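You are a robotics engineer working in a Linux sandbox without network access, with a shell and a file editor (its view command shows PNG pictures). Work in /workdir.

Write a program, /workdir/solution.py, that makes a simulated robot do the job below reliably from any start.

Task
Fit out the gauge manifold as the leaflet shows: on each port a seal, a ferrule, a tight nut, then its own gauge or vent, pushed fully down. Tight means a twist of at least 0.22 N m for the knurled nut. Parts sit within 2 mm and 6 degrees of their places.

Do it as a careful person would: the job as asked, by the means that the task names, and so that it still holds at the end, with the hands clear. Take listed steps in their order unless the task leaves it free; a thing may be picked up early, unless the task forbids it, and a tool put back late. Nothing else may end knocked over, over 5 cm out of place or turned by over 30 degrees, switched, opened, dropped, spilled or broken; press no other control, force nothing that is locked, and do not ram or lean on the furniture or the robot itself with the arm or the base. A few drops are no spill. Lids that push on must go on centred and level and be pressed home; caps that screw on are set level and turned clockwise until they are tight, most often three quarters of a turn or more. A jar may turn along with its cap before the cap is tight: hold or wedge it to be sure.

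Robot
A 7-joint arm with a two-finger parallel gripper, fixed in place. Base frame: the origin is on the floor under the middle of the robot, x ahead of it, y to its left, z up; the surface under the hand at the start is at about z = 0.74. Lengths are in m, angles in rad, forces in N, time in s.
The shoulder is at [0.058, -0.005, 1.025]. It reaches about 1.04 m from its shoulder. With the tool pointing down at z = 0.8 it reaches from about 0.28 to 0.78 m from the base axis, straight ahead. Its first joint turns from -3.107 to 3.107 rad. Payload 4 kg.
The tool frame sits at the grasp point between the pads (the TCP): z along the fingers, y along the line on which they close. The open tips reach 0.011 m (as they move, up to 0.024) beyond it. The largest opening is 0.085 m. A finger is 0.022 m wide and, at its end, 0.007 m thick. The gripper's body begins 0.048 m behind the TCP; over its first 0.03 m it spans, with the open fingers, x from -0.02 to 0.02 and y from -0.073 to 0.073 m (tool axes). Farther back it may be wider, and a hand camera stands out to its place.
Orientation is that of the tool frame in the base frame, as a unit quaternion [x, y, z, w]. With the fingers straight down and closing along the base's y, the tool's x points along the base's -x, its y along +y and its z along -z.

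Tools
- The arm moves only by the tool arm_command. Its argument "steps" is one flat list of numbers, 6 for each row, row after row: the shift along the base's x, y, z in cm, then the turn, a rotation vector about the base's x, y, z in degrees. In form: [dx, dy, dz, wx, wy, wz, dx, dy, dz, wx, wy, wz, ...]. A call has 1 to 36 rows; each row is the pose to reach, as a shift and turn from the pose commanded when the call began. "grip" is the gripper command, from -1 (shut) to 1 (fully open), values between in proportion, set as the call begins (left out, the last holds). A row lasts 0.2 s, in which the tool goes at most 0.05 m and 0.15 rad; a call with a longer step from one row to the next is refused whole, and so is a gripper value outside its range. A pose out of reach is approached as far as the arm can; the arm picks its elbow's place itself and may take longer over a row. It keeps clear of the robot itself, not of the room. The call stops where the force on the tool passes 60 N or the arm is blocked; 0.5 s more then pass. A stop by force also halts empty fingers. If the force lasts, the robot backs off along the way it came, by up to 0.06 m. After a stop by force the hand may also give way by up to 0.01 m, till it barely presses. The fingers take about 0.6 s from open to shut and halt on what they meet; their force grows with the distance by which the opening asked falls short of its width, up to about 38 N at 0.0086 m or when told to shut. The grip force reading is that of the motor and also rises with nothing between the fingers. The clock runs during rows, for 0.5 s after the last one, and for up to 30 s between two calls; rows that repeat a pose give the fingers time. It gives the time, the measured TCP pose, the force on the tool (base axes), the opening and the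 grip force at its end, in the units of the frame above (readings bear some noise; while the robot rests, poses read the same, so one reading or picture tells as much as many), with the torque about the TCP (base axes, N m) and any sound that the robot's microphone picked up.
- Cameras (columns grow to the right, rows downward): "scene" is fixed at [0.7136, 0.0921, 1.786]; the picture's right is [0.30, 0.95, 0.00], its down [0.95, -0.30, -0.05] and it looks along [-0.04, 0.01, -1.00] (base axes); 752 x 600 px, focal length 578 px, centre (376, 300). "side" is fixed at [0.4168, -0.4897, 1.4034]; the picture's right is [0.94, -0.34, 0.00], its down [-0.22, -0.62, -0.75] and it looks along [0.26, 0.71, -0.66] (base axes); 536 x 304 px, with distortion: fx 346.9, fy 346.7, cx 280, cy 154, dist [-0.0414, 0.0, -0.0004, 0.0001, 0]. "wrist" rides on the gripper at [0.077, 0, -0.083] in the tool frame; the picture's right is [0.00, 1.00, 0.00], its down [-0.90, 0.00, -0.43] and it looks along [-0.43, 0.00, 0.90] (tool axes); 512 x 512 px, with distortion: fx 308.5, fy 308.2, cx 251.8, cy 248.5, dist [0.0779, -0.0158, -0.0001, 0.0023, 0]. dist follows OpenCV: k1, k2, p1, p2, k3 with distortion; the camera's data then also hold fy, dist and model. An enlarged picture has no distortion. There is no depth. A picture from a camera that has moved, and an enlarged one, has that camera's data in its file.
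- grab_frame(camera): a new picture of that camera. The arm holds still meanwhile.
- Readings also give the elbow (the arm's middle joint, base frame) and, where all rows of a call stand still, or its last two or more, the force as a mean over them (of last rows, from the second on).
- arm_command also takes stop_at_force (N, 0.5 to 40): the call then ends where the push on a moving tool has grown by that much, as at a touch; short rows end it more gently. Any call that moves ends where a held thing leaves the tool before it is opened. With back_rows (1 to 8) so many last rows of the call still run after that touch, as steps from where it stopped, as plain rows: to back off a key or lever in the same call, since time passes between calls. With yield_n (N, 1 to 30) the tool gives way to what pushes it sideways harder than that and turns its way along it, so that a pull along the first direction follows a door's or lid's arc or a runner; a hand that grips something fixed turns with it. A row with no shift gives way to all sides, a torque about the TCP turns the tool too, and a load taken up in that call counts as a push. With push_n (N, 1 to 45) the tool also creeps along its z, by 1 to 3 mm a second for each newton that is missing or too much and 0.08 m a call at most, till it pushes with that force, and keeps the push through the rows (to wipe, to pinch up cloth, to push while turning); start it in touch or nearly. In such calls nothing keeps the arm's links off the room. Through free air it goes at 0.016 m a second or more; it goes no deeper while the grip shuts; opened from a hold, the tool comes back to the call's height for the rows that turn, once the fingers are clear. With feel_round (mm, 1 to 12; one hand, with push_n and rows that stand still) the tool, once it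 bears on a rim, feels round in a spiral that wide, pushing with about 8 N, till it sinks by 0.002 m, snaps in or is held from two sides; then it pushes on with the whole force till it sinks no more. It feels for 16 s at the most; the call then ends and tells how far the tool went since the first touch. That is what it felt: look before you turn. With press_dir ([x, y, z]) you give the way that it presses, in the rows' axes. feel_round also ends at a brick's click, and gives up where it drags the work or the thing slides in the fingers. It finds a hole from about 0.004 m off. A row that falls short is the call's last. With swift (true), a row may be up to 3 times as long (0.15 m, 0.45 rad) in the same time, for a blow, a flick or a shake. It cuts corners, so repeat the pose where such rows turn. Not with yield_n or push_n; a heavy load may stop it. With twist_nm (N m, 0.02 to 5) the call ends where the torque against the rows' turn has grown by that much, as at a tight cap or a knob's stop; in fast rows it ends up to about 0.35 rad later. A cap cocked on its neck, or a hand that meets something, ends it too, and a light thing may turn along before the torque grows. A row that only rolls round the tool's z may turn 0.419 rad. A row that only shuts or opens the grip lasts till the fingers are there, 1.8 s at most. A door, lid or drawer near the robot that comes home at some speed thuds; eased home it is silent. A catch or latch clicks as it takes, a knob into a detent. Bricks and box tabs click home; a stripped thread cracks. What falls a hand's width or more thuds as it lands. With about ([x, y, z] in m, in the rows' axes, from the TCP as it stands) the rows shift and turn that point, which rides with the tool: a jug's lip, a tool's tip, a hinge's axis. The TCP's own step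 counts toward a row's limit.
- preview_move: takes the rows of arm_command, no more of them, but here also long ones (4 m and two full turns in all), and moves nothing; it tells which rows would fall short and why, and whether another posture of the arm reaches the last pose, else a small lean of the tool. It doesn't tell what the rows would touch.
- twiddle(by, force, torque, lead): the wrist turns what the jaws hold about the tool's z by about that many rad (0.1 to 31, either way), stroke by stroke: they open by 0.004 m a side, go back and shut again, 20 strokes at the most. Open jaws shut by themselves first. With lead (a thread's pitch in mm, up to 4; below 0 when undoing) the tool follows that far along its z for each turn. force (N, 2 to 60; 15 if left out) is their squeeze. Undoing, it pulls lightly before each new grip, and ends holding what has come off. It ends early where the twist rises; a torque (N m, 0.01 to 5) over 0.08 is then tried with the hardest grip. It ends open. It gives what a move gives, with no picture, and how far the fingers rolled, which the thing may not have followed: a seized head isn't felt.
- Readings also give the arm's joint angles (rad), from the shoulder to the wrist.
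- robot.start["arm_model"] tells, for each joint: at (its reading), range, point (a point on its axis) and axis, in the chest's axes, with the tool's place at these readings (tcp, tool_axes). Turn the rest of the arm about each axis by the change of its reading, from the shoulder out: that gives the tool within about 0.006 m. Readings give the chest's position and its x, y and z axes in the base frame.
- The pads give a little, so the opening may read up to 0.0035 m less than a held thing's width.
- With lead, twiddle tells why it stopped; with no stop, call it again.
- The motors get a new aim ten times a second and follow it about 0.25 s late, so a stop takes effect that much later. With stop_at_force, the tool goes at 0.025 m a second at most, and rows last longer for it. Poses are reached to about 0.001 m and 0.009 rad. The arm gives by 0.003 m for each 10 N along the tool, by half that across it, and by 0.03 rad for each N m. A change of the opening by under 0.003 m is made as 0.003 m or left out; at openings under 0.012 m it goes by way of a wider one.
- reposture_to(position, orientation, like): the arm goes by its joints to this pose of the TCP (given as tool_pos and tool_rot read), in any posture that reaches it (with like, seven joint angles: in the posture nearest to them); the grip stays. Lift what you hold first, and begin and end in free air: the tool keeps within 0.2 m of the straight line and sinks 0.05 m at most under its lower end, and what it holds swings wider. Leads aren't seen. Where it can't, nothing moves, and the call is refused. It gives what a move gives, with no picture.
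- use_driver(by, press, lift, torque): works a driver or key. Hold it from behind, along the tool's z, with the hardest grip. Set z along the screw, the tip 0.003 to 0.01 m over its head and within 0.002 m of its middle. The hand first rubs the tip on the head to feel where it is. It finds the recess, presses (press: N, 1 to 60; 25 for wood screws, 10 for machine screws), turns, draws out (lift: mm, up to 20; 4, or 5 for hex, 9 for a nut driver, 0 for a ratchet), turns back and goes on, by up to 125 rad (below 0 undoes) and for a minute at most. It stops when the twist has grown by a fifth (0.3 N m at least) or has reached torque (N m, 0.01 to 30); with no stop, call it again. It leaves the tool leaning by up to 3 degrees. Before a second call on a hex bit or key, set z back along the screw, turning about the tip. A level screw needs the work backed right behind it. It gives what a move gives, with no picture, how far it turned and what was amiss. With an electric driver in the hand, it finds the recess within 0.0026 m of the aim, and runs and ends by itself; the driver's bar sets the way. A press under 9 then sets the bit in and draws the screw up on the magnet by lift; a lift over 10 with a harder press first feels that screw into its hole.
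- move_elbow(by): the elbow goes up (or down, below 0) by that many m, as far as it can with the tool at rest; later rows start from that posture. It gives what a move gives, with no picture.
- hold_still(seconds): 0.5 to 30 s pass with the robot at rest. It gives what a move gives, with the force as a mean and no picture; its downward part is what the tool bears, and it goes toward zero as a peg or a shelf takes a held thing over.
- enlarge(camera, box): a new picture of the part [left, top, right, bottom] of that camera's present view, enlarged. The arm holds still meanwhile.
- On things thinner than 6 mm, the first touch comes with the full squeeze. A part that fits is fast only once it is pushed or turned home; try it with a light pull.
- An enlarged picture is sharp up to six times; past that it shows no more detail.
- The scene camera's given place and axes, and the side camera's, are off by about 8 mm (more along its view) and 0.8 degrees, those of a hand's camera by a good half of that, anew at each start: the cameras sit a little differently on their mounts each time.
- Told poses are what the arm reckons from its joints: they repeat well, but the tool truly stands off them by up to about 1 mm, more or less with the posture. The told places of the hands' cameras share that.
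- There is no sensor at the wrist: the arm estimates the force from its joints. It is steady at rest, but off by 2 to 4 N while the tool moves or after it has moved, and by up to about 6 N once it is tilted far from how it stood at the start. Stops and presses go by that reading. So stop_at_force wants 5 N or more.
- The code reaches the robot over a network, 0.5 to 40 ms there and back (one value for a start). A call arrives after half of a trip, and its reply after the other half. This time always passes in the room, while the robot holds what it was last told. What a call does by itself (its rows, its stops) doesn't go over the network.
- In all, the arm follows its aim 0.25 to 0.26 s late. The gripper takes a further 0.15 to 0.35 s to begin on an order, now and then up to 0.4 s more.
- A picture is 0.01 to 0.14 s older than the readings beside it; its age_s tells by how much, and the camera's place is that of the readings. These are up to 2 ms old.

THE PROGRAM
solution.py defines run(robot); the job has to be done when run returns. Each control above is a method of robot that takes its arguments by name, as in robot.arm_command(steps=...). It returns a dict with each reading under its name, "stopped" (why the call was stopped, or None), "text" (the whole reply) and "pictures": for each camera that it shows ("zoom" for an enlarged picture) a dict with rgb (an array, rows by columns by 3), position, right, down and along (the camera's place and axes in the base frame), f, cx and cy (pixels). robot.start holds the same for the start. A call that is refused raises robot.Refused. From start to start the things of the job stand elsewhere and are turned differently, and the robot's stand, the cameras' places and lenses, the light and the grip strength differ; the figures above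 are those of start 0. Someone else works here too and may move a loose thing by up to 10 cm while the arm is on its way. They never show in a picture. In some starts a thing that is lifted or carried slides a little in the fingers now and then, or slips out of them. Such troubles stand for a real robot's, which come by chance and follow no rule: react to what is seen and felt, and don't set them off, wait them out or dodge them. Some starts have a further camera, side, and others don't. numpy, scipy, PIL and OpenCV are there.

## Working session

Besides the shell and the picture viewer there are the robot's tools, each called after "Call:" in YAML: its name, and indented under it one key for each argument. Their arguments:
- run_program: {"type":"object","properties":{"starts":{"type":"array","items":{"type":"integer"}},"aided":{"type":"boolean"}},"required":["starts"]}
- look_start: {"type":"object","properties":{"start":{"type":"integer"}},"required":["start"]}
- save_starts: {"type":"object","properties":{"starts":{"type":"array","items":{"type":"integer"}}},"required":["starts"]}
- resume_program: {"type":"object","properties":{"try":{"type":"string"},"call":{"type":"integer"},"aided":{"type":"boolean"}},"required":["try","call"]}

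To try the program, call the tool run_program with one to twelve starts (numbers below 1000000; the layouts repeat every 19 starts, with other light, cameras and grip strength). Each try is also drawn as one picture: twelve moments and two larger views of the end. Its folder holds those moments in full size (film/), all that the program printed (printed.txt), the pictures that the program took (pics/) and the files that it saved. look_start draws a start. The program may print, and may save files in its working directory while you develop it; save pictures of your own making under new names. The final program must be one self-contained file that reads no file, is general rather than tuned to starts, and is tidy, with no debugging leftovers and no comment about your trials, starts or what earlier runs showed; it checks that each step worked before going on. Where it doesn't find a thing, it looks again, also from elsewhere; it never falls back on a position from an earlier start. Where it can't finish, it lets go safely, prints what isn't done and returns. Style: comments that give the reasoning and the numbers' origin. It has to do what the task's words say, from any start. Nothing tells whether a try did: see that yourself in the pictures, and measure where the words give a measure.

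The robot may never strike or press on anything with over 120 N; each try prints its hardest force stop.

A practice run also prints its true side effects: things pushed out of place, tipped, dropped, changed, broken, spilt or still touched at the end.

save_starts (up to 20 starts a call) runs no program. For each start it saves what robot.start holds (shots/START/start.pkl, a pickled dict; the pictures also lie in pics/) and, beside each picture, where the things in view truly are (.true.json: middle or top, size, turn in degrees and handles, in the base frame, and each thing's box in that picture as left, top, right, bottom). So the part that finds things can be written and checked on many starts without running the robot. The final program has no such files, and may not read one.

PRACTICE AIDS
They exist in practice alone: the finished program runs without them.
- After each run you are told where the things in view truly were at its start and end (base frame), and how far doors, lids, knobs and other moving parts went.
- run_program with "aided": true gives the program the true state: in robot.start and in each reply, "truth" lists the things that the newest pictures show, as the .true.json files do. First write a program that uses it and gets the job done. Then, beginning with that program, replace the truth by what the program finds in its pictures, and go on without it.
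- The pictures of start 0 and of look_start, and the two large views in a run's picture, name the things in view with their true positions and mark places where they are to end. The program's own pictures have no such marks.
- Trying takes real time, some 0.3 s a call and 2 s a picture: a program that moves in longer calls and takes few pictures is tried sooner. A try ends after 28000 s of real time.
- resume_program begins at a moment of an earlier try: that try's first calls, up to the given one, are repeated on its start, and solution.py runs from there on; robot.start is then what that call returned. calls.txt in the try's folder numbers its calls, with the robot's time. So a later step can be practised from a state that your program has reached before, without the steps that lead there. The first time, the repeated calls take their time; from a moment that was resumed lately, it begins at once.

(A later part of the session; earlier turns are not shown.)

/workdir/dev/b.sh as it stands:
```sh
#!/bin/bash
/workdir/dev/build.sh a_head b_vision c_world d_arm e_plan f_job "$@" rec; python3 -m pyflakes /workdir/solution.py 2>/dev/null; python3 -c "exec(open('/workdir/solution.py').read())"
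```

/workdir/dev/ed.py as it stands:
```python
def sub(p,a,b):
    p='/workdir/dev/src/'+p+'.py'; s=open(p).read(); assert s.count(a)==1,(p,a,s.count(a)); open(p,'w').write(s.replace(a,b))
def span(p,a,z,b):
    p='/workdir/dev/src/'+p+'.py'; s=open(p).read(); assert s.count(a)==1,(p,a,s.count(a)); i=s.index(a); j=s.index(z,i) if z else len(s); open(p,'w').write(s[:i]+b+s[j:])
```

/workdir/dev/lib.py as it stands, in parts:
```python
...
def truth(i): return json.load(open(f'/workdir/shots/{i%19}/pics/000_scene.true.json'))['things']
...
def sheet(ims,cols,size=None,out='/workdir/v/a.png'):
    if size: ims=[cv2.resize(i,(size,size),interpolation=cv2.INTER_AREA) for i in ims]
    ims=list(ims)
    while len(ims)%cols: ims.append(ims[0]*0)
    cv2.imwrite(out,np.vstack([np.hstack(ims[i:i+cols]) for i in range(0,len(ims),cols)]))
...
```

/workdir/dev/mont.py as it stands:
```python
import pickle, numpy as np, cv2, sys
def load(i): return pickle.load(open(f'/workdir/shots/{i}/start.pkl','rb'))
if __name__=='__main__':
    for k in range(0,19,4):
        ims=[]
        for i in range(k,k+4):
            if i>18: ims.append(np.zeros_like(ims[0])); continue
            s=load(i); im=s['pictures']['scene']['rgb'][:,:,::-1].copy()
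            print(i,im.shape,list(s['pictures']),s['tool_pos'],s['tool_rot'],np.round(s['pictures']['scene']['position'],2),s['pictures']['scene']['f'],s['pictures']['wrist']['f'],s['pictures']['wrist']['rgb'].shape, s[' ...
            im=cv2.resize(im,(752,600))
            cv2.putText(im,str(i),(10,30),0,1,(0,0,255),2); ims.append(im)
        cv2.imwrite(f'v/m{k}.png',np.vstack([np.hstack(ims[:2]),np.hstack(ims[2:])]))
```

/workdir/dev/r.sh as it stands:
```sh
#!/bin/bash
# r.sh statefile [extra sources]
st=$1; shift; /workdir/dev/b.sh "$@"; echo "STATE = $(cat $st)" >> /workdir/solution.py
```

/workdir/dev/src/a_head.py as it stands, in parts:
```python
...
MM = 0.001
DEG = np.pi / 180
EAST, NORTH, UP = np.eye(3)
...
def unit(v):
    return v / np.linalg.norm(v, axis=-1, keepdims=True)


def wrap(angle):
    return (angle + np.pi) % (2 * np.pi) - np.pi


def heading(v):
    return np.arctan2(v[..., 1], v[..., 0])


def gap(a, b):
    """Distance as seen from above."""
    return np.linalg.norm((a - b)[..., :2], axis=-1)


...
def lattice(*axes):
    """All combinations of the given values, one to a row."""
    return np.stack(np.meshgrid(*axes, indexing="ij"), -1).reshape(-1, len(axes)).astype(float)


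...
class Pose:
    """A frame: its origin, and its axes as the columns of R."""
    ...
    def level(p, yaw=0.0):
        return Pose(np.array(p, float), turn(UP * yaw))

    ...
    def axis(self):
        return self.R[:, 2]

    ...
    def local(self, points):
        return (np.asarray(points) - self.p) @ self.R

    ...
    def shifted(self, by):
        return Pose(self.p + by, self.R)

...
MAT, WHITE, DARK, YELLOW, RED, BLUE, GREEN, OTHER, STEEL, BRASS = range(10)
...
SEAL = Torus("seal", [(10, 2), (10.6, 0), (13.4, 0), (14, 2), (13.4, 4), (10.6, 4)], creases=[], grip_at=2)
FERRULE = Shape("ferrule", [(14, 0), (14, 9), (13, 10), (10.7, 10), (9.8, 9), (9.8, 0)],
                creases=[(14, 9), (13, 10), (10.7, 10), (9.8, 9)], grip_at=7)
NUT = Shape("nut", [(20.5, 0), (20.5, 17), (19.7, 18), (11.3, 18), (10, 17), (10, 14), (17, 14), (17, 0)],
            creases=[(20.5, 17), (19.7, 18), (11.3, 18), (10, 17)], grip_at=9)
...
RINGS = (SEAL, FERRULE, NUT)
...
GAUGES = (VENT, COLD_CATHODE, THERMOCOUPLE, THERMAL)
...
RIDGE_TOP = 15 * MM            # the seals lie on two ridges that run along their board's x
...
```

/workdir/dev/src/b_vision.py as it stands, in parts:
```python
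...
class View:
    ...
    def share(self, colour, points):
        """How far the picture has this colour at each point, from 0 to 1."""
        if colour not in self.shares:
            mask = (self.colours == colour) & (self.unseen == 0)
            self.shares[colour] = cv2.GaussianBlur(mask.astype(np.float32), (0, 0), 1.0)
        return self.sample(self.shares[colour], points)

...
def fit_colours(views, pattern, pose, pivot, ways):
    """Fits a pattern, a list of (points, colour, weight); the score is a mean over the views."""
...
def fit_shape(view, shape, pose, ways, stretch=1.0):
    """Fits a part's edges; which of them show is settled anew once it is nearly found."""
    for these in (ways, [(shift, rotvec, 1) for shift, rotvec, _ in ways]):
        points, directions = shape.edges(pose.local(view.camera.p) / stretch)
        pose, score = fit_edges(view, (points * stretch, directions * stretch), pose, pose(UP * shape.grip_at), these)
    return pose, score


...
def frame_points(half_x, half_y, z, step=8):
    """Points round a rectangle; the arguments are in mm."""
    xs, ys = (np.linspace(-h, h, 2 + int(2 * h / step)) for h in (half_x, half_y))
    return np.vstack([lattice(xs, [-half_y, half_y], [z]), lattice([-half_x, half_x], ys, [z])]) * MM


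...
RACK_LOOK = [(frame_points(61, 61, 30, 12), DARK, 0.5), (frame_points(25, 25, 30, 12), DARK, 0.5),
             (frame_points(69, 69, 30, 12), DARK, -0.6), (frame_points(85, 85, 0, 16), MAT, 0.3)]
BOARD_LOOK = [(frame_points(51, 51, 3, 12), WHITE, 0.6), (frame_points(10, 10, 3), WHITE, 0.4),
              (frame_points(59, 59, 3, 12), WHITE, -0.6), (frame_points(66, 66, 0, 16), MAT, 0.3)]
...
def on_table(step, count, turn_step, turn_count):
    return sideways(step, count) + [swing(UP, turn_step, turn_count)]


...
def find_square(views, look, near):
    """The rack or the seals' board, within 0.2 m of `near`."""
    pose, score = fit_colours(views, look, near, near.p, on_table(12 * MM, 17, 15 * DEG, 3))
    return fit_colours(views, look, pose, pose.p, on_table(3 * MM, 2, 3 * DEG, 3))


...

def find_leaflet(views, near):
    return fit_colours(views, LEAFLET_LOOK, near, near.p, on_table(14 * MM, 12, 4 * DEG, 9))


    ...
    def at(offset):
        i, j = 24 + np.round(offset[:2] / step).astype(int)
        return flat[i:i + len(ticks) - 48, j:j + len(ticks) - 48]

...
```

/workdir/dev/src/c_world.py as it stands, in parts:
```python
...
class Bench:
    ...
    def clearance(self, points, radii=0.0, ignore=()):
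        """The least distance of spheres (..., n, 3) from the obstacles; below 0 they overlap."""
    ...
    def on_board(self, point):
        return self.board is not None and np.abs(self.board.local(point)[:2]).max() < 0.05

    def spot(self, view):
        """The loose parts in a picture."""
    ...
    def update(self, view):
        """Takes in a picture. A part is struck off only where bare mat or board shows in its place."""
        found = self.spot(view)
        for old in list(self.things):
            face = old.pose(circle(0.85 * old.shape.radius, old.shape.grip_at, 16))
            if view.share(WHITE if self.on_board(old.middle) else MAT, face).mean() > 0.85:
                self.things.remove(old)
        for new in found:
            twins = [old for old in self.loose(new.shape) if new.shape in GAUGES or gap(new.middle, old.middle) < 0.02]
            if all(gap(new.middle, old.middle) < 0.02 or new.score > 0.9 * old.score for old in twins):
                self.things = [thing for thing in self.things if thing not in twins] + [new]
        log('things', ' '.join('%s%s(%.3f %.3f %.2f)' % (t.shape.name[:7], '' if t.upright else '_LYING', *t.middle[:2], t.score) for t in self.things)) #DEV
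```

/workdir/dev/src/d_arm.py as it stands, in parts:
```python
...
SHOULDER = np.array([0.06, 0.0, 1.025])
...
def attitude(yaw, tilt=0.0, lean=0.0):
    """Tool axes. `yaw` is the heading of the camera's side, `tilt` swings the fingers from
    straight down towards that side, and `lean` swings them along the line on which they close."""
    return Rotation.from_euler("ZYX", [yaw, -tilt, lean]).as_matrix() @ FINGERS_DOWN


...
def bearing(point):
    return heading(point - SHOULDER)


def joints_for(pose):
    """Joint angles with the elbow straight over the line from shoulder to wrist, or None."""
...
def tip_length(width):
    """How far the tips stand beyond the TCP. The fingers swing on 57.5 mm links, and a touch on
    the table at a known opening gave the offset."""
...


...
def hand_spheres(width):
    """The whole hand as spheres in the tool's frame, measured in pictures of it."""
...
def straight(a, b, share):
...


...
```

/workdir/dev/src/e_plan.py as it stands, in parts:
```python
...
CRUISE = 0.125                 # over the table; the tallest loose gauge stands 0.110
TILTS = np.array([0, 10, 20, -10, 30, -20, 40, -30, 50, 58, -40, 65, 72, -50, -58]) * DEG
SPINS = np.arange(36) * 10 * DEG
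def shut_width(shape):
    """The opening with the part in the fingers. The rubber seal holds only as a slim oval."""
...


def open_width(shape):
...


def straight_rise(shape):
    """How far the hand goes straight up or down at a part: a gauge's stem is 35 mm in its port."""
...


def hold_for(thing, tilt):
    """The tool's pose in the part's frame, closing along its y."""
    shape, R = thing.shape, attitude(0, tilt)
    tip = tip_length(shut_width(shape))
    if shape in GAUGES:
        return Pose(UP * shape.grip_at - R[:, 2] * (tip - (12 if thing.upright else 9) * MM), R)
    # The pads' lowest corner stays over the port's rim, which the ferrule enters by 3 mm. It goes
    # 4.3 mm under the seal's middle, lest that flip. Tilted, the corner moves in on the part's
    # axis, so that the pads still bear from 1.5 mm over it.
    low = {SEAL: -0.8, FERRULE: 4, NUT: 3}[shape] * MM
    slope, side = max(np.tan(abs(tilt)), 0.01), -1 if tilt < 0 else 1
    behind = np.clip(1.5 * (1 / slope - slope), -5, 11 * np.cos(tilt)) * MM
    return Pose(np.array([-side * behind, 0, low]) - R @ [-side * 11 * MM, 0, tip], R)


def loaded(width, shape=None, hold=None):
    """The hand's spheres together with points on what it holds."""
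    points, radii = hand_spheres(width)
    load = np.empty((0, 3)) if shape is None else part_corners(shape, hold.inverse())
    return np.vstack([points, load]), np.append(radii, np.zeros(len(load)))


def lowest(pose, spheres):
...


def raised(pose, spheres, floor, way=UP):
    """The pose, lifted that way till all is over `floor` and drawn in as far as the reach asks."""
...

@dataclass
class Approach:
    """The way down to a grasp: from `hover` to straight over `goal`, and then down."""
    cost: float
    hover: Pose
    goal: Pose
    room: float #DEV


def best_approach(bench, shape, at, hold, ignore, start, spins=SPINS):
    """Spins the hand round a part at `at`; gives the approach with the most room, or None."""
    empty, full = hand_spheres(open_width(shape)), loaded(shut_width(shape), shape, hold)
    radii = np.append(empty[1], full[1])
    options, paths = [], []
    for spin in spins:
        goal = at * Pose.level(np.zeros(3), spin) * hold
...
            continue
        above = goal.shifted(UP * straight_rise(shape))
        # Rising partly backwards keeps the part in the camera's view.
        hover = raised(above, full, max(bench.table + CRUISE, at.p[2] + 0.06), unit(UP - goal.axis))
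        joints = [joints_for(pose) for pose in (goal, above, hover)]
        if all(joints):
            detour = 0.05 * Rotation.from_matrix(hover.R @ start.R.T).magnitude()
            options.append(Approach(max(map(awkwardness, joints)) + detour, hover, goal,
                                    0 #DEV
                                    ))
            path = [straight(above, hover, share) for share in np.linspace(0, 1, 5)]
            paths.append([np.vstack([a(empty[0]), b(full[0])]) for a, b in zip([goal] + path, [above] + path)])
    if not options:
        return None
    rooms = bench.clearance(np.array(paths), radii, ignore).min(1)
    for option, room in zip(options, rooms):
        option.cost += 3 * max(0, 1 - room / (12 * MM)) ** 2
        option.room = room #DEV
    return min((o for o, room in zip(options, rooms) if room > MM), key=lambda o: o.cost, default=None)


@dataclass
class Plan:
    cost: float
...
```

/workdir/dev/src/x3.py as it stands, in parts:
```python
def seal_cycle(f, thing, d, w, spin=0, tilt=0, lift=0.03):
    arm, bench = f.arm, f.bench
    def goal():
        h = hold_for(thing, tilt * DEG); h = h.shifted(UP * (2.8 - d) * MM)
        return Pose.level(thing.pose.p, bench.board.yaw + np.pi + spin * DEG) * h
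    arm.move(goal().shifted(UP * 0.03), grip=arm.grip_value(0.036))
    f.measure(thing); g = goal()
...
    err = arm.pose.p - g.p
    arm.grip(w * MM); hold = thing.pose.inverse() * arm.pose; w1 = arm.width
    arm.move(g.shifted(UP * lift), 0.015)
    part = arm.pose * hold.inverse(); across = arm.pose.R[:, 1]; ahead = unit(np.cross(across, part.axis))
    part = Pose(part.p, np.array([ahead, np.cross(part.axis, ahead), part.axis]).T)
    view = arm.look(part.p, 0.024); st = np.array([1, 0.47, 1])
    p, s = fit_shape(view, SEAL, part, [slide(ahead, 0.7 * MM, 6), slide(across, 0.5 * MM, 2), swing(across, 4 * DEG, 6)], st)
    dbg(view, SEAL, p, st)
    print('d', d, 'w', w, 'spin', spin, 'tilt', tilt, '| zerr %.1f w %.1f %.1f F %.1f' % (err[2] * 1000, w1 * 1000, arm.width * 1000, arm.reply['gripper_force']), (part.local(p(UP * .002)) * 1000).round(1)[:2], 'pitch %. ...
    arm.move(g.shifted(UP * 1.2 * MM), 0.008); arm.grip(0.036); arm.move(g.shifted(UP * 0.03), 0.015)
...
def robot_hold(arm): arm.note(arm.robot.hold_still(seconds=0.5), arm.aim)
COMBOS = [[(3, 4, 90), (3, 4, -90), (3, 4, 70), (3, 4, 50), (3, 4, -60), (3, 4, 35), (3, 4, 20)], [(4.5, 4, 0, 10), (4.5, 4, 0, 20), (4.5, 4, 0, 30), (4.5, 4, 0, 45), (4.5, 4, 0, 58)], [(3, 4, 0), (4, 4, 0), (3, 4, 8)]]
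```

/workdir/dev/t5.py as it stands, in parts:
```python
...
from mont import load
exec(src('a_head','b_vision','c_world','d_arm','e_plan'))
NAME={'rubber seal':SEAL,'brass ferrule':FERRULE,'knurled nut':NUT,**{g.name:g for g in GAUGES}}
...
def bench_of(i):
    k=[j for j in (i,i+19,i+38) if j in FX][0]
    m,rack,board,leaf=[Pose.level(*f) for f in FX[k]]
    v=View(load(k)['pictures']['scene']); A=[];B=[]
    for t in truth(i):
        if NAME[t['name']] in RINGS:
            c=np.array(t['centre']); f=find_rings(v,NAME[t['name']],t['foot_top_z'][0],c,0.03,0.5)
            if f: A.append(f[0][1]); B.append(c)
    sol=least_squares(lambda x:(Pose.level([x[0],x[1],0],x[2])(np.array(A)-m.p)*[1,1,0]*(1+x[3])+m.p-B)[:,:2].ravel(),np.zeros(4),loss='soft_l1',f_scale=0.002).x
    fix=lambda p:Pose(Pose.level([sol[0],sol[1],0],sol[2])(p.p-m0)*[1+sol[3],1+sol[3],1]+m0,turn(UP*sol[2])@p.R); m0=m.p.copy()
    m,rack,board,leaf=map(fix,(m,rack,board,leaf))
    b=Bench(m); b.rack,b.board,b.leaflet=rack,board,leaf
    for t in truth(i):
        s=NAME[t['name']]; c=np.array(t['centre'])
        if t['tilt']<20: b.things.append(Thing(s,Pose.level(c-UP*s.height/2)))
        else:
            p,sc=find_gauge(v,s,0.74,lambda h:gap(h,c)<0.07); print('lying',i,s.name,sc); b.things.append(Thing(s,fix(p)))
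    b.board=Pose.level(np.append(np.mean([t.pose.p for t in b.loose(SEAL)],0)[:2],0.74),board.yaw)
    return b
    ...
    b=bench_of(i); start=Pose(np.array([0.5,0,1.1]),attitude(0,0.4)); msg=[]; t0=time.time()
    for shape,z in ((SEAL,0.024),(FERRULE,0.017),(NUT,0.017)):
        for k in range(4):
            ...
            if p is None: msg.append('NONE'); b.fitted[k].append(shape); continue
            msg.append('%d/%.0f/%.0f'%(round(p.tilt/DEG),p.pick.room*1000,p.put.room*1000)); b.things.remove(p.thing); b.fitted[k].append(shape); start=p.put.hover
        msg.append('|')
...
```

Call:
resume_program:
  try: "runs/018_start0"
  call: 26

```text
start 0: the program crashed; ended at 63 s after 16 calls; force stops 0; side effects: none; picture: runs/024_start0/film.png
truly, at the start (base frame, m): rubber seal middle [0.741, -0.128, 0.757], turned -98.0 degrees; brass ferrule middle [0.728, 0.135, 0.745], turned 113.0 degrees; thermal gauge middle [0.585, 0.206, 0.794], turned 79.0 degrees; rubber seal middle [0.749, -0.069, 0.757], turned -98.0 degrees; brass ferrule middle [0.511, 0.061, 0.745], turned -15.0 degrees; thermocouple gauge middle [0.634, 0.291, 0.793], turned 178.0 degrees; rubber seal middle [0.682, -0.12, 0.757], turned -98.0 degrees; brass ferrule middle [0.571, 0.437, 0.745], turned 134.0 degrees; cold cathode gauge middle [0.795, 0.562, 0.795], turned -150.0 degrees; rubber seal middle [0.69, -0.061, 0.757], turned -98.0 degrees; brass ferrule middle [0.554, 0.274, 0.745], turned 85.0 degrees; vent fitting middle [0.812, 0.394, 0.786], turned 4.0 degrees; knurled nut middle [0.581, 0.083, 0.749], turned 25.0 degrees; knurled nut middle [0.777, 0.028, 0.749], turned -146.0 degrees; knurled nut middle [0.786, 0.149, 0.749], turned -101.0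 degrees; knurled nut middle [0.575, -0.137, 0.749], turned -13.0 degrees
truly, at the end (base frame, m): rubber seal middle [0.735, -0.128, 0.757], turned -98.0 degrees; brass ferrule middle [0.728, 0.135, 0.745], turned 113.0 degrees; thermal gauge middle [0.585, 0.206, 0.794], turned 79.0 degrees; rubber seal middle [0.743, -0.068, 0.757], turned -98.0 degrees; brass ferrule middle [0.511, 0.061, 0.745], turned -15.0 degrees; thermocouple gauge middle [0.634, 0.291, 0.793], turned 178.0 degrees; rubber seal middle [0.681, -0.12, 0.757], turned -98.0 degrees; brass ferrule middle [0.571, 0.437, 0.745], turned 134.0 degrees; cold cathode gauge middle [0.795, 0.562, 0.795], turned -150.0 degrees; rubber seal middle [0.683, -0.06, 0.757], turned -98.0 degrees; brass ferrule middle [0.554, 0.274, 0.745], turned 85.0 degrees; vent fitting middle [0.812, 0.394, 0.786], turned 4.0 degrees; knurled nut middle [0.581, 0.083, 0.749], turned 25.0 degrees; knurled nut middle [0.777, 0.028, 0.749], turned -146.0 degrees; knurled nut middle [0.786, 0.149, 0.749], turned -101.0 degrees; knurled nut middle [0.575, -0.137, 0.749], turned -13.0 degrees
d 3 w 4 spin 90 tilt 0 | zerr 0.6 w 13.1 13.1 F 32.2 [0.1 0.2] pitch 1 score 5.5 9
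Traceback (most recent call last):
  File "solution.py", line 1402, in run
    _run(REC)
    ~~~~^^^^^
  File "solution.py", line 1366, in run
    for c in combos: seal_cycle(f, thing, *c)
                     ~~~~~~~~~~^^^^^^^^^^^^^^
  File "solution.py", line 1350, in seal_cycle
    f.descend(g, slow=3 * MM, force=12); robot_hold(arm)
    ~~~~~~~~~^^^^^^^^^^^^^^^^^^^^^^^^^^
  File "solution.py", line 1075, in descend
    stopped = arm.follow([straight(goal, arm.pose, rest / length) for rest in left] + [goal], stop_at_force=force)
  File "solution.py", line 833, in follow
    stopped = self.note(self.robot.arm_command(steps=self.steps(rows), **options), rows[-1])
                        ~~~~~~~~~~~~~~~~~~~~~~^^^^^^^^^^^^^^^^^^^^^^^^^^^^^^^^^^^
  File "solution.py", line 1390, in call
    try: o = fn(**kw)
             ~~^^^^^^
Refused: row 1 steps farther than a row can; nothing moved
```

```bash
cd /workdir; sed -i 's/\[(3, 4, 90), (3, 4, -90), (3, 4, 70), (3, 4, 50), (3, 4, -60), (3, 4, 35), (3, 4, 20)\]/[(2.5, 4, 90), (2.5, 4, 70), (2.5, 4, 50), (2.5, 4, 35), (2.5, 4, 20)]/; s/    arm.move(goal().shifted(UP \* 0.03), grip=arm.grip_value(0.036))/&; f.measure(thing)/' dev/src/x3.py; dev/r.sh runs/018_start0/state_0027.txt x3
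```

```text
(no output)
```

Call:
resume_program:
  try: "runs/018_start0"
  call: 26

```text
start 0: the program ran to its end; ended at 216 s after 150 calls; force stops 0; side effects: none; picture: runs/025_start0/film.png
truly, at the start (base frame, m): rubber seal middle [0.741, -0.128, 0.757], turned -98.0 degrees; brass ferrule middle [0.728, 0.135, 0.745], turned 113.0 degrees; thermal gauge middle [0.585, 0.206, 0.794], turned 79.0 degrees; rubber seal middle [0.749, -0.069, 0.757], turned -98.0 degrees; brass ferrule middle [0.511, 0.061, 0.745], turned -15.0 degrees; thermocouple gauge middle [0.634, 0.291, 0.793], turned 178.0 degrees; rubber seal middle [0.682, -0.12, 0.757], turned -98.0 degrees; brass ferrule middle [0.571, 0.437, 0.745], turned 134.0 degrees; cold cathode gauge middle [0.795, 0.562, 0.795], turned -150.0 degrees; rubber seal middle [0.69, -0.061, 0.757], turned -98.0 degrees; brass ferrule middle [0.554, 0.274, 0.745], turned 85.0 degrees; vent fitting middle [0.812, 0.394, 0.786], turned 4.0 degrees; knurled nut middle [0.581, 0.083, 0.749], turned 25.0 degrees; knurled nut middle [0.777, 0.028, 0.749], turned -146.0 degrees; knurled nut middle [0.786, 0.149, 0.749], turned -101.0 degrees; knurled nut middle [0.575, -0.137, 0.749], turned -13.0 degrees
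truly, at the end (base frame, m): rubber seal middle [0.741, -0.127, 0.757], turned -92.0 degrees; brass ferrule middle [0.728, 0.135, 0.745], turned 113.0 degrees; thermal gauge middle [0.585, 0.206, 0.794], turned 79.0 degrees; rubber seal middle [0.749, -0.068, 0.757], turned -100.0 degrees; brass ferrule middle [0.511, 0.061, 0.745], turned -15.0 degrees; thermocouple gauge middle [0.634, 0.291, 0.793], turned 178.0 degrees; rubber seal middle [0.68, -0.118, 0.757], turned -98.0 degrees; brass ferrule middle [0.571, 0.437, 0.745], turned 134.0 degrees; cold cathode gauge middle [0.795, 0.562, 0.795], turned -150.0 degrees; rubber seal middle [0.689, -0.06, 0.757], turned -97.0 degrees; brass ferrule middle [0.554, 0.274, 0.745], turned 85.0 degrees; vent fitting middle [0.812, 0.394, 0.786], turned 4.0 degrees; knurled nut middle [0.581, 0.083, 0.749], turned 25.0 degrees; knurled nut middle [0.777, 0.028, 0.749], turned -146.0 degrees; knurled nut middle [0.786, 0.149, 0.749], turned -101.0 degrees; knurled nut middle [0.575, -0.137, 0.749], turned -13.0 degrees
d 2.5 w 4 spin 90 tilt 0 | zerr 0.1 w 13.1 13.1 F 33.2 [ 0.5 -0.1] pitch 1 score 5.3 10
d 2.5 w 4 spin 70 tilt 0 | zerr -0.1 w 12.8 12.8 F 30.4 [-0.4  0.2] pitch 2 score 4.8 21
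d 2.5 w 4 spin 50 tilt 0 | zerr 0.1 w 13.1 13.1 F 30.4 [ 0.2 -0. ] pitch 0 score 3.3 32
d 2.5 w 4 spin 35 tilt 0 | zerr 0.2 w 13.1 13.1 F 30.7 [ 0.5 -0.1] pitch 1 score 3.8 43
d 2.5 w 4 spin 20 tilt 0 | zerr -0.0 w 12.8 12.8 F 29.4 [-0.4  0.4] pitch 0 score 3.3 54
d 4.5 w 4 spin 0 tilt 10 | zerr 0.1 w 13.1 13.1 F 30.3 [0.3 0.1] pitch 1 score 6.5 67
d 4.5 w 4 spin 0 tilt 20 | zerr -0.1 w 13.1 13.1 F 29.7 [0.3 0.1] pitch 2 score 6.1 78
d 4.5 w 4 spin 0 tilt 30 | zerr 0.0 w 13.1 13.1 F 30.2 [-0.7 -0.2] pitch 4 score 6.5 89
d 4.5 w 4 spin 0 tilt 45 | zerr 0.2 w 13.1 13.1 F 31.4 [-2.2  0.1] pitch -19 score 2.1 100
d 4.5 w 4 spin 0 tilt 58 | zerr 0.1 w 13.1 13.1 F 28.6 [ 0.7 -0.9] pitch -21 score 2.7 111
d 3 w 4 spin 0 tilt 0 | zerr -0.0 w 13.1 13.1 F 29.7 [ 0.1 -0.1] pitch 1 score 6.0 124
d 4 w 4 spin 0 tilt 0 | zerr 0.2 w 13.1 13.1 F 30.3 [ 0.4 -0.4] pitch 1 score 6.2 135
d 3 w 4 spin 8 tilt 0 | zerr 0.3 w 13.1 13.1 F 30.0 [0.4 0.1] pitch 1 score 4.0 146
calls 149 wall 211
```

```bash
cd /workdir; d=$(ls runs | tail -1); grep -e measure runs/$d/log.txt | cut -c1-150 | head -14
```

```text
[2] measure seal [ 0.6812 -0.1198  0.755 ] [ 0.6938 -0.7125  0.    ] 3.353
[4] measure seal [ 0.6809 -0.1197  0.755 ] [-0.2625  0.1125  0.    ] 3.417
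[5] measure seal [ 0.681  -0.1196  0.755 ] [0.0562 0.0187 0.    ] 3.575
[15] measure seal [ 0.6796 -0.1198  0.755 ] [-1.3688 -0.1687  0.    ] 3.518
[16] measure seal [ 0.6795 -0.1198  0.755 ] [-0.1313 -0.0187  0.    ] 3.447
[26] measure seal [ 0.6783 -0.1187  0.755 ] [-1.125   1.1063  0.    ] 3.29
[27] measure seal [ 0.6785 -0.119   0.755 ] [ 0.1688 -0.3188  0.    ] 3.49
[37] measure seal [ 0.6782 -0.1185  0.755 ] [-0.2625  0.5437  0.    ] 3.206
[38] measure seal [ 0.6783 -0.1185  0.755 ] [ 0.0187 -0.0562  0.    ] 3.036
[48] measure seal [ 0.6783 -0.1181  0.755 ] [0.075  0.4125 0.    ] 3.347
[49] measure seal [ 0.6784 -0.1181  0.755 ] [0.0375 0.0562 0.    ] 3.187
[59] measure seal [ 0.7395 -0.1269  0.755 ] [0.2625 0.9375 0.    ] 3.317
[61] measure seal [ 0.7398 -0.1265  0.755 ] [0.3187 0.3563 0.    ] 2.881
[62] measure seal [ 0.7398 -0.1266  0.755 ] [ 0.     -0.0563  0.    ] 2.945
```

```bash
cd /workdir; python3 - <<'E'
import sys; sys.path.insert(0,'/workdir/dev')
from ed import *
sub('b_vision','''pose, pose(UP * shape.grip_at), these)
    return pose, score
''','''pose, pose(points.mean(0)), these)
    return pose, score


def sight_lines(view, point):
    """Two directions across the line of sight to a point, and the one along it."""
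    ray = unit(point - view.camera.p)
    up = unit(np.cross(view.camera.R[:, 0], ray))
    return np.cross(ray, up), up, ray
''')
sub('b_vision','''def find_leaflet(''','''def follow_square(view, look, pose):
    """Where the rack or the board is now. It is sought anew only if its old place is in view and bare."""
    if view.share(MAT, pose(frame_points(45, 45, 0))).mean() < 0.1:
        nearby, score = fit_colours([view], look, pose, pose.p, on_table(3 * MM, 2, 3 * DEG, 1))
        return nearby if score > 1 and gap(nearby.p, pose.p) > 3 * MM else pose
    moved, score = find_square([view], look, pose)
    return moved if score > 0.8 else pose


def find_leaflet(''')
sub('c_world','''        found = self.spot(view)
''','''        self.rack = self.rack and follow_square(view, RACK_LOOK, self.rack)
        self.board = self.board and follow_square(view, BOARD_LOOK, self.board)
        found = self.spot(view)
''')
span('e_plan','def hold_for(','def loaded','''def hold_for(shape, tilt, higher=0.0):
    """The tool's pose in the part's frame, closing along its y."""
    R, tip = attitude(0, tilt), tip_length(shut_width(shape))
    if shape in GAUGES:   # 9 mm of pad beyond the axis leave the tips clear of the table under a lying one
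        return Pose(UP * shape.grip_at - R[:, 2] * (tip - 9 * MM), R)
    # The pads' lowest corner stays over the port's rim, which the ferrule enters by 3 mm. The seal
    # slips out unless they reach down to its foot. Tilted, the corner moves in on the part's axis,
    # so that the pads still bear from 1.5 mm over it.
    low = {SEAL: -2.2 if 0 < abs(tilt) < 35 * DEG else -0.6, FERRULE: 4, NUT: 3}[shape] * MM + higher
    slope, side = max(np.tan(abs(tilt)), 0.01), -1 if tilt < 0 else 1
    behind = np.clip(1.5 * (1 / slope - slope), -5, 11 * np.cos(tilt)) * MM
    return Pose(np.array([-side * behind, 0, low]) - R @ [-side * 11 * MM, 0, tip], R)


''')
span('e_plan','@dataclass\nclass Approach',None,'''@dataclass
class Approach:
    """The way down to a grasp: from `hover` to `above`, and then straight down to `goal`."""
    cost: float
    hover: Pose
    above: Pose
    goal: Pose


def best_approach(bench, shape, at, hold, ignore, start):
    """Spins the hand round a part at `at`; gives the approach with the most room, or None."""
    empty, full = hand_spheres(open_width(shape)), loaded(shut_width(shape), shape, hold)
    on_ridge = shape is SEAL and bench.on_board(at.p) and at.p[2] > bench.table + RIDGE_TOP / 2
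    options, paths = [], []
    for spin in SPINS + (bench.board.yaw - at.yaw if on_ridge else 0):
        goal = at * Pose.level(np.zeros(3), spin) * hold
        if goal.axis[2] > -0.25 or abs(goal.R[2, 1]) > 0.1 or lowest(goal, empty) < bench.table - MM:
            continue
        # A seal is best taken across its ridge; any other way, the tips bear on the ridge.
        on_top = on_ridge and abs(goal.R[:, 1] @ bench.board.R[:, 0]) > 0.1
        if on_top and lowest(goal, empty) < at.p[2] - MM:
            continue
        above = goal.shifted(UP * straight_rise(shape))
        # Rising partly backwards keeps the part in the camera's view.
        hover = raised(above, full, max(bench.table + CRUISE, at.p[2] + 0.06), unit(UP - goal.axis))
        joints = [joints_for(pose) for pose in (goal, above, hover)]
        if all(joints):
            detour = 0.05 * Rotation.from_matrix(hover.R @ start.R.T).magnitude()
            options.append(Approach(max(map(awkwardness, joints)) + detour + 0.7 * on_top, hover, above, goal))
            path = [straight(above, hover, share) for share in np.linspace(0, 1, 5)]
            paths.append([np.vstack([a(empty[0]), b(full[0])]) for a, b in zip([goal] + path, [above] + path)])
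    if not options:
        return None
    ignore = [*ignore, bench.board] if on_ridge else ignore
    rooms = bench.clearance(np.array(paths), np.append(empty[1], full[1]), ignore).min(1)
    for option, room in zip(options, rooms):
        option.cost += 3 * max(0, 1 - room / (12 * MM)) ** 2
        option.room = room #DEV
    return min((o for o, room in zip(options, rooms) if room > 0.5 * MM), key=lambda o: o.cost, default=None)


@dataclass
class Plan:
    cost: float
    thing: Thing
    pick: Approach


def best_plan(bench, things, seat, ignore, start):
    """Which of these things to take, and how, so that it can be set upright at `seat`."""
    best, shape = None, things[0].shape
    # Beside a bracket, a ring can still be taken by its upper part.
    for higher, tilt in lattice({FERRULE: (0, 2.8 * MM), NUT: (0, 4.5 * MM, 10 * MM)}.get(shape, [0]), TILTS):
        cost = abs(tilt) * (1.6 if tilt > 0 else 2.2) + 2.5 * higher / shape.height
        hold = hold_for(shape, tilt, higher)
        for thing in things:
            if best and best.cost < cost:
                break
            pick = best_approach(bench, shape, thing.pose, hold, [thing, *ignore], start)
            if pick is None or (best and best.cost < cost + pick.cost):
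                continue
            put = best_approach(bench, shape, seat, hold, [thing, *ignore], pick.goal)
            total = put and cost + pick.cost + put.cost + 0.3 * gap(pick.hover.p, start.p)
            if put and (best is None or total < best.cost):
                best = Plan(total, thing, pick)
                best.put, best.tilt, best.higher = put, tilt, higher #DEV
    return best


def nut_stroke(bench, foot, ignore):
    """The tool's poses, 5 degrees apart, along the longest clockwise stroke for which there is room."""
    points, radii = hand_spheres(open_width(NUT))
    best = []
    for tilt in np.array([0, 8, 16, 25]) * DEG:
        poses = [Pose.level(foot, bearing(foot) + spin) * hold_for(NUT, tilt) for spin in np.arange(120, -121, -5) * DEG]
        rooms = bench.clearance(np.array([pose(points) for pose in poses]), radii, ignore)
        stroke = []
        for pose, room in zip(poses, rooms):
            stroke = stroke + [pose] if room > 5 * MM and joints_for(pose.shifted(UP * straight_rise(NUT))) else []
            best = max(best, stroke, key=len)
        if len(best) > 18:
            return best
    return best if len(best) > 9 else None
''')
E
sed -i 's/best_plan(b,b.loose(shape),\(.*\),k,start)/best_plan(b,b.loose(shape),\1,[k],start)/; s/(SEAL,0.024)/(SEAL,0.021)/; s/,0.74),board.yaw)/,0.74),np.radians([t for t in truth(i) if t["name"]=="rubber seal"][0]["yaw"]+90))/' dev/t5.py
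sed -i "s/'%d\/%.0f\/%.0f'%(round(p.tilt\/DEG),/'%d%s\/%.0f\/%.0f'%(round(p.tilt\/DEG),'^' if p.higher else '',/" dev/t5.py
python3 dev/t5.py $(seq 0 9) > /tmp/a.txt & python3 dev/t5.py $(seq 10 18) > /tmp/b.txt; wait; cat /tmp/a.txt /tmp/b.txt
```

```text
0 0/13/22 0/13/22 0/13/22 0/13/21 | 0/39/22 0/32/22 0/9/22 0/5/20 | 0/24/21 0/17/21 0/59/21 10/36/13 | 30/42/45 50/43/15 0/15/13 0/32/25 3s
1 0/13/22 0/13/22 0/13/22 0/11/22 | 0/16/22 -10/24/22 10/34/22 0/4/22 | 0/24/21 0/12/21 0/35/21 -10/52/21 | 0/110/45 10/13/14 40/80/12 0/44/15 4s
lying 2 vent fitting 0.8442595552695998
2 0/13/22 0/13/22 0/13/22 0/13/22 | 0/19/22 0/33/22 0/16/22 0/10/22 | 0/32/21 0/16/21 0/12/21 0/63/21 | NONE 65/19/44 0/18/13 40/57/13 3s
3 0/13/22 0/13/22 0/13/22 0/5/22 | 0/19/22 0/11/22 0/45/22 0/7/22 | 0/39/21 0/62/21 0/27/21 0/7/21 | 0/35/45 0/47/12 0/43/16 20/44/16 4s
4 0/13/22 0/13/22 0/13/22 0/13/22 | 0/16/22 0/10/22 0/10/22 -10/21/22 | 0/21/21 0/15/21 0/14/21 -10/39/21 | 0/48/45 0/15/13 0/88/13 0/71/25 4s
5 0/13/22 0/13/22 0/13/22 0/12/22 | 0/12/22 30/13/22 40/6/22 0/1/22 | 0/24/21 0/70/21 0/42/21 0^/3/21 | 0/35/45 0/74/17 10/27/14 0/59/25 7s
6 0/13/22 0/13/22 0/13/22 0/13/22 | 0/20/22 0/15/22 10/18/22 0/9/22 | 0/14/21 0/58/21 0/10/21 0/12/21 | 0/20/45 50/43/13 0/113/13 0/40/25 3s
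7 0/13/22 0/13/22 0/13/22 0/13/12 | 0/29/22 0/14/22 0/27/22 0/57/12 | 0/19/21 0/68/21 0/43/21 0/51/6 | 40/57/45 10/13/18 50/81/21 10/16/12 4s
8 0/13/22 0/13/22 0/13/22 0/13/22 | 0/23/22 0/10/22 10/16/22 20/15/22 | 0/20/21 0/14/21 0/11/21 -10/88/21 | 0/17/45 0/85/20 0/29/16 0/97/28 3s
9 0/13/22 0/13/22 0/13/22 0/13/22 | 0/10/22 10/13/22 0/9/22 10/12/22 | 0/18/21 0/20/21 0/23/21 0/97/21 | 0/49/45 40/50/13 0/122/12 10/13/19 3s
10 0/13/22 0/13/22 0/13/22 0/13/22 | 0/12/22 0/19/22 0/45/22 50/8/21 | 0/21/21 0/26/21 0/59/21 20/76/21 | 30/50/45 0/65/13 0/143/13 10/37/15 3s
11 0/13/22 0/13/22 0/13/22 0/13/22 | 0/22/22 0/25/22 0/7/22 0/11/22 | 0/22/21 0/58/21 0/12/21 10/11/21 | 20/37/45 0/68/17 0/32/12 0/27/25 3s
lying 12 thermal gauge 0.8338837272949144
lying 12 cold cathode gauge 0.8265098555591937
lying 12 vent fitting 0.7962487686394895
12 0/13/22 0/13/22 0/13/22 0/13/22 | 0/33/22 0/13/22 10/21/22 0/4/22 | 0/17/21 0/13/21 0/33/21 -10/98/21 | NONE NONE 0/24/41 65/9/20 4s
13 0/13/22 0/13/22 0/13/22 0/13/22 | 0/19/22 0/15/22 10/16/22 0/9/22 | 0/12/21 0/56/21 20/21/21 10/5/21 | 0/41/45 30/17/14 0/54/13 0/19/20 4s
14 0/13/22 0/13/22 0/13/22 0/13/22 | 0/24/22 0/64/22 0/11/22 30/7/22 | 0/24/21 0/29/21 0/14/21 0/62/20 | 0/26/45 10/23/12 0/56/13 0/80/25 3s
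15 0/13/22 0/13/22 0/13/22 0/9/22 | 0/26/22 0/20/22 0/12/22 10/6/22 | 0/34/21 0/74/21 0/114/21 0/7/21 | 0/99/45 10/31/12 0/53/13 20/43/13 3s
16 0/13/22 0/13/22 0/13/22 10/10/20 | 0/11/22 0/11/22 0/30/22 0/10/22 | 0/15/21 0/31/21 0/38/21 0/87/21 | 30/53/45 0/31/23 0/39/13 0/85/25 3s
17 0/13/22 0/13/22 0/13/22 0/13/22 | 0/14/22 0/16/22 0/30/22 0/7/22 | 0/12/21 0/24/21 10/93/21 -10/57/21 | 0/78/45 0/77/13 0/22/12 0/61/25 4s
18 0/13/22 0/13/22 0/7/7 0/13/22 | 0/64/22 0/18/22 0/16/5 30/15/22 | 0/41/21 0/38/21 NONE 0/12/21 | 0/5/45 0/60/13 30/50/14 40/53/20 10s
```

```bash
cd /workdir; cat > dev/t6.py <<'E'
import sys; sys.path.insert(0,'dev')
from t5 import *
for i in map(int,sys.argv[1:]):
    b=bench_of(i); b.things=[t for t in b.things if t.shape in GAUGES]; b.fitted=[list(RINGS) for k in range(4)]
    for t in b.things:
        if t.upright: continue
        st=Pose(np.array([0.5,0,1.1]),attitude(0,0.4)); res=[]; k=GAUGES.index(t.shape)
        for tilt in np.array([30,40,50,58,65,72,80,90,100,110,120])*DEG:
            h=hold_for(t.shape,tilt); a=best_approach(b,t.shape,t.pose,h,[t],st); p=best_approach(b,t.shape,Pose.level(b.ports[k]),h,[t,k],st)
            res.append('%d:%s/%s'%(round(tilt/DEG),'%.0f'%(a.room*1000) if a else '-','%.0f'%(p.room*1000) if p else '-'))
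        print('  ',t.shape.name,b.manifold.local(t.middle)[:2],'rho %.2f'%gap(t.middle,SHOULDER),'head rel %.0f'%(wrap(heading(t.pose.axis)-bearing(t.middle))/DEG),' '.join(res))
E
python3 dev/t6.py 2 12
```

```text
lying 2 vent fitting 0.8442595552695998
   vent fitting [0.007 0.093] rho 0.53 head rel 143 30:-/45 40:-/45 50:-/45 58:-/45 65:-/45 72:-/45 80:-/- 90:-/- 100:-/- 110:-/- 120:-/-
lying 12 thermal gauge 0.8338837272949144
lying 12 cold cathode gauge 0.8265098555591937
lying 12 vent fitting 0.7962487686394895
   thermal gauge [0.268 0.188] rho 0.62 head rel 90 30:-/42 40:1/41 50:4/45 58:7/41 65:9/39 72:11/45 80:13/- 90:3/- 100:-/- 110:-/- 120:-/-
   cold cathode gauge [0.16  0.109] rho 0.59 head rel 107 30:-/39 40:-/38 50:-/45 58:-/36 65:-/36 72:-/36 80:-/- 90:3/- 100:19/- 110:31/- 120:31/-
   vent fitting [0.365 0.241] rho 0.68 head rel 52 30:-/45 40:-/45 50:-/45 58:-/45 65:-/45 72:-/45 80:-/- 90:9/- 100:9/- 110:9/- 120:9/-
```

```bash
cd /workdir; cat > dev/t8.py <<'E'
import sys; sys.path.insert(0,'dev')
from t5 import *
ims=[]
for i in (2,12):
    b=bench_of(i); b.things=[t for t in b.things if t.shape in GAUGES]; b.fitted=[list(RINGS) for k in range(4)]
    for t in b.things:
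        if t.upright: continue
        for tilt in (58,90):
          for spin in (0,np.pi):
            h=hold_for(t.shape,tilt*DEG); g=t.pose*Pose.level(np.zeros(3),spin)*h; e=hand_spheres(open_width(t.shape)); full=loaded(shut_width(t.shape),t.shape,h)
            ab=g.shifted(UP*.045); hv=raised(ab,full,b.table+CRUISE,unit(UP-g.axis))
            print(t.shape.name,tilt,g.axis.round(2),g.R[2,1].round(2),'low %.3f'%lowest(g,e),[np.round(joints_for(p) or [0],1)[-3:].tolist() for p in (g,hv)],'%.3f %.3f'%(b.clearance(g(e[0]),e[1],[t]),b.clearance(ab(full[0]),full[1],[t])))
    im=cv2.imread(f'shots/{i}/pics/000_scene.png'); T=truth(i); B=np.array([t['box'] for t in T]); c=((B[:,:2].min(0)+B[:,2:].max(0))/2).astype(int)
    im=cv2.copyMakeBorder(im,200,200,200,200,0); ims.append(cv2.resize(im[c[1]+50:c[1]+350,c[0]-20:c[0]+420],None,fx=1.3,fy=1.3,interpolation=cv2.INTER_CUBIC))
sheet(ims,2)
E
python3 dev/t8.py
```

```text
lying 2 vent fitting 0.8442595552695998
vent fitting 58 [ 0.43 -0.1  -0.9 ] 0.0 low 0.746 [[1.3, 0.4, 1.0], [0.7, 0.6, 1.6]] -0.014 -0.006
vent fitting 58 [ 0.6  -0.13  0.79] -0.0 low 0.446 [[0], [0]] -0.014 -0.008
vent fitting 90 [-0.1   0.02 -0.99] 0.0 low 0.749 [[-0.1, 0.8, 2.6], [-0.1, 1.1, 2.5]] -0.018 -0.006
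vent fitting 90 [ 0.1  -0.02  0.99] -0.0 low 0.379 [[0], [0]] -0.025 -0.025
lying 12 thermal gauge 0.8338837272949144
lying 12 cold cathode gauge 0.8265098555591937
lying 12 vent fitting 0.7962487686394895
thermal gauge 58 [ 0.45 -0.28 -0.85] 0.0 low 0.749 [[0.6, 1.3, 1.0], [0.5, 1.5, 1.1]] 0.007 0.024
thermal gauge 58 [ 0.45 -0.28  0.85] -0.0 low 0.430 [[0], [0]] -0.024 -0.024
thermal gauge 90 [ 0.  0. -1.] 0.0 low 0.754 [[-0.0, 1.0, 1.5], [-0.0, 1.3, 1.5]] 0.003 0.015
thermal gauge 90 [ 0. -0.  1.] -0.0 low 0.381 [[0], [0]] -0.026 -0.026
cold cathode gauge 58 [ 0.47 -0.25 -0.85] 0.0 low 0.755 [[0.7, 0.9, 1.0], [0.6, 1.2, 1.2]] -0.014 0.009
cold cathode gauge 58 [ 0.47 -0.25  0.85] -0.0 low 0.436 [[0], [0]] -0.045 -0.045
cold cathode gauge 90 [ 0.  0. -1.] 0.0 low 0.760 [[-0.0, 0.9, 1.8], [-0.0, 1.2, 1.8]] 0.003 0.035
cold cathode gauge 90 [ 0. -0.  1.] -0.0 low 0.388 [[0], [0]] -0.031 -0.031
vent fitting 58 [ 0.2  -0.39 -0.9 ] 0.0 low 0.746 [[0], [0.3, 1.9, 0.8]] 0.080 0.009
vent fitting 58 [ 0.29 -0.55  0.79] -0.0 low 0.446 [[0], [0]] 0.080 0.009
vent fitting 90 [-0.05  0.09 -0.99] 0.0 low 0.749 [[-0.1, 1.2, 0.9], [-0.1, 1.4, 0.9]] 0.074 0.009
vent fitting 90 [ 0.05 -0.09  0.99] -0.0 low 0.379 [[0], [0]] 0.065 0.009<string>:949: RuntimeWarning: divide by zero encountered in divide
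<string>:949: RuntimeWarning: invalid value encountered in divide
```

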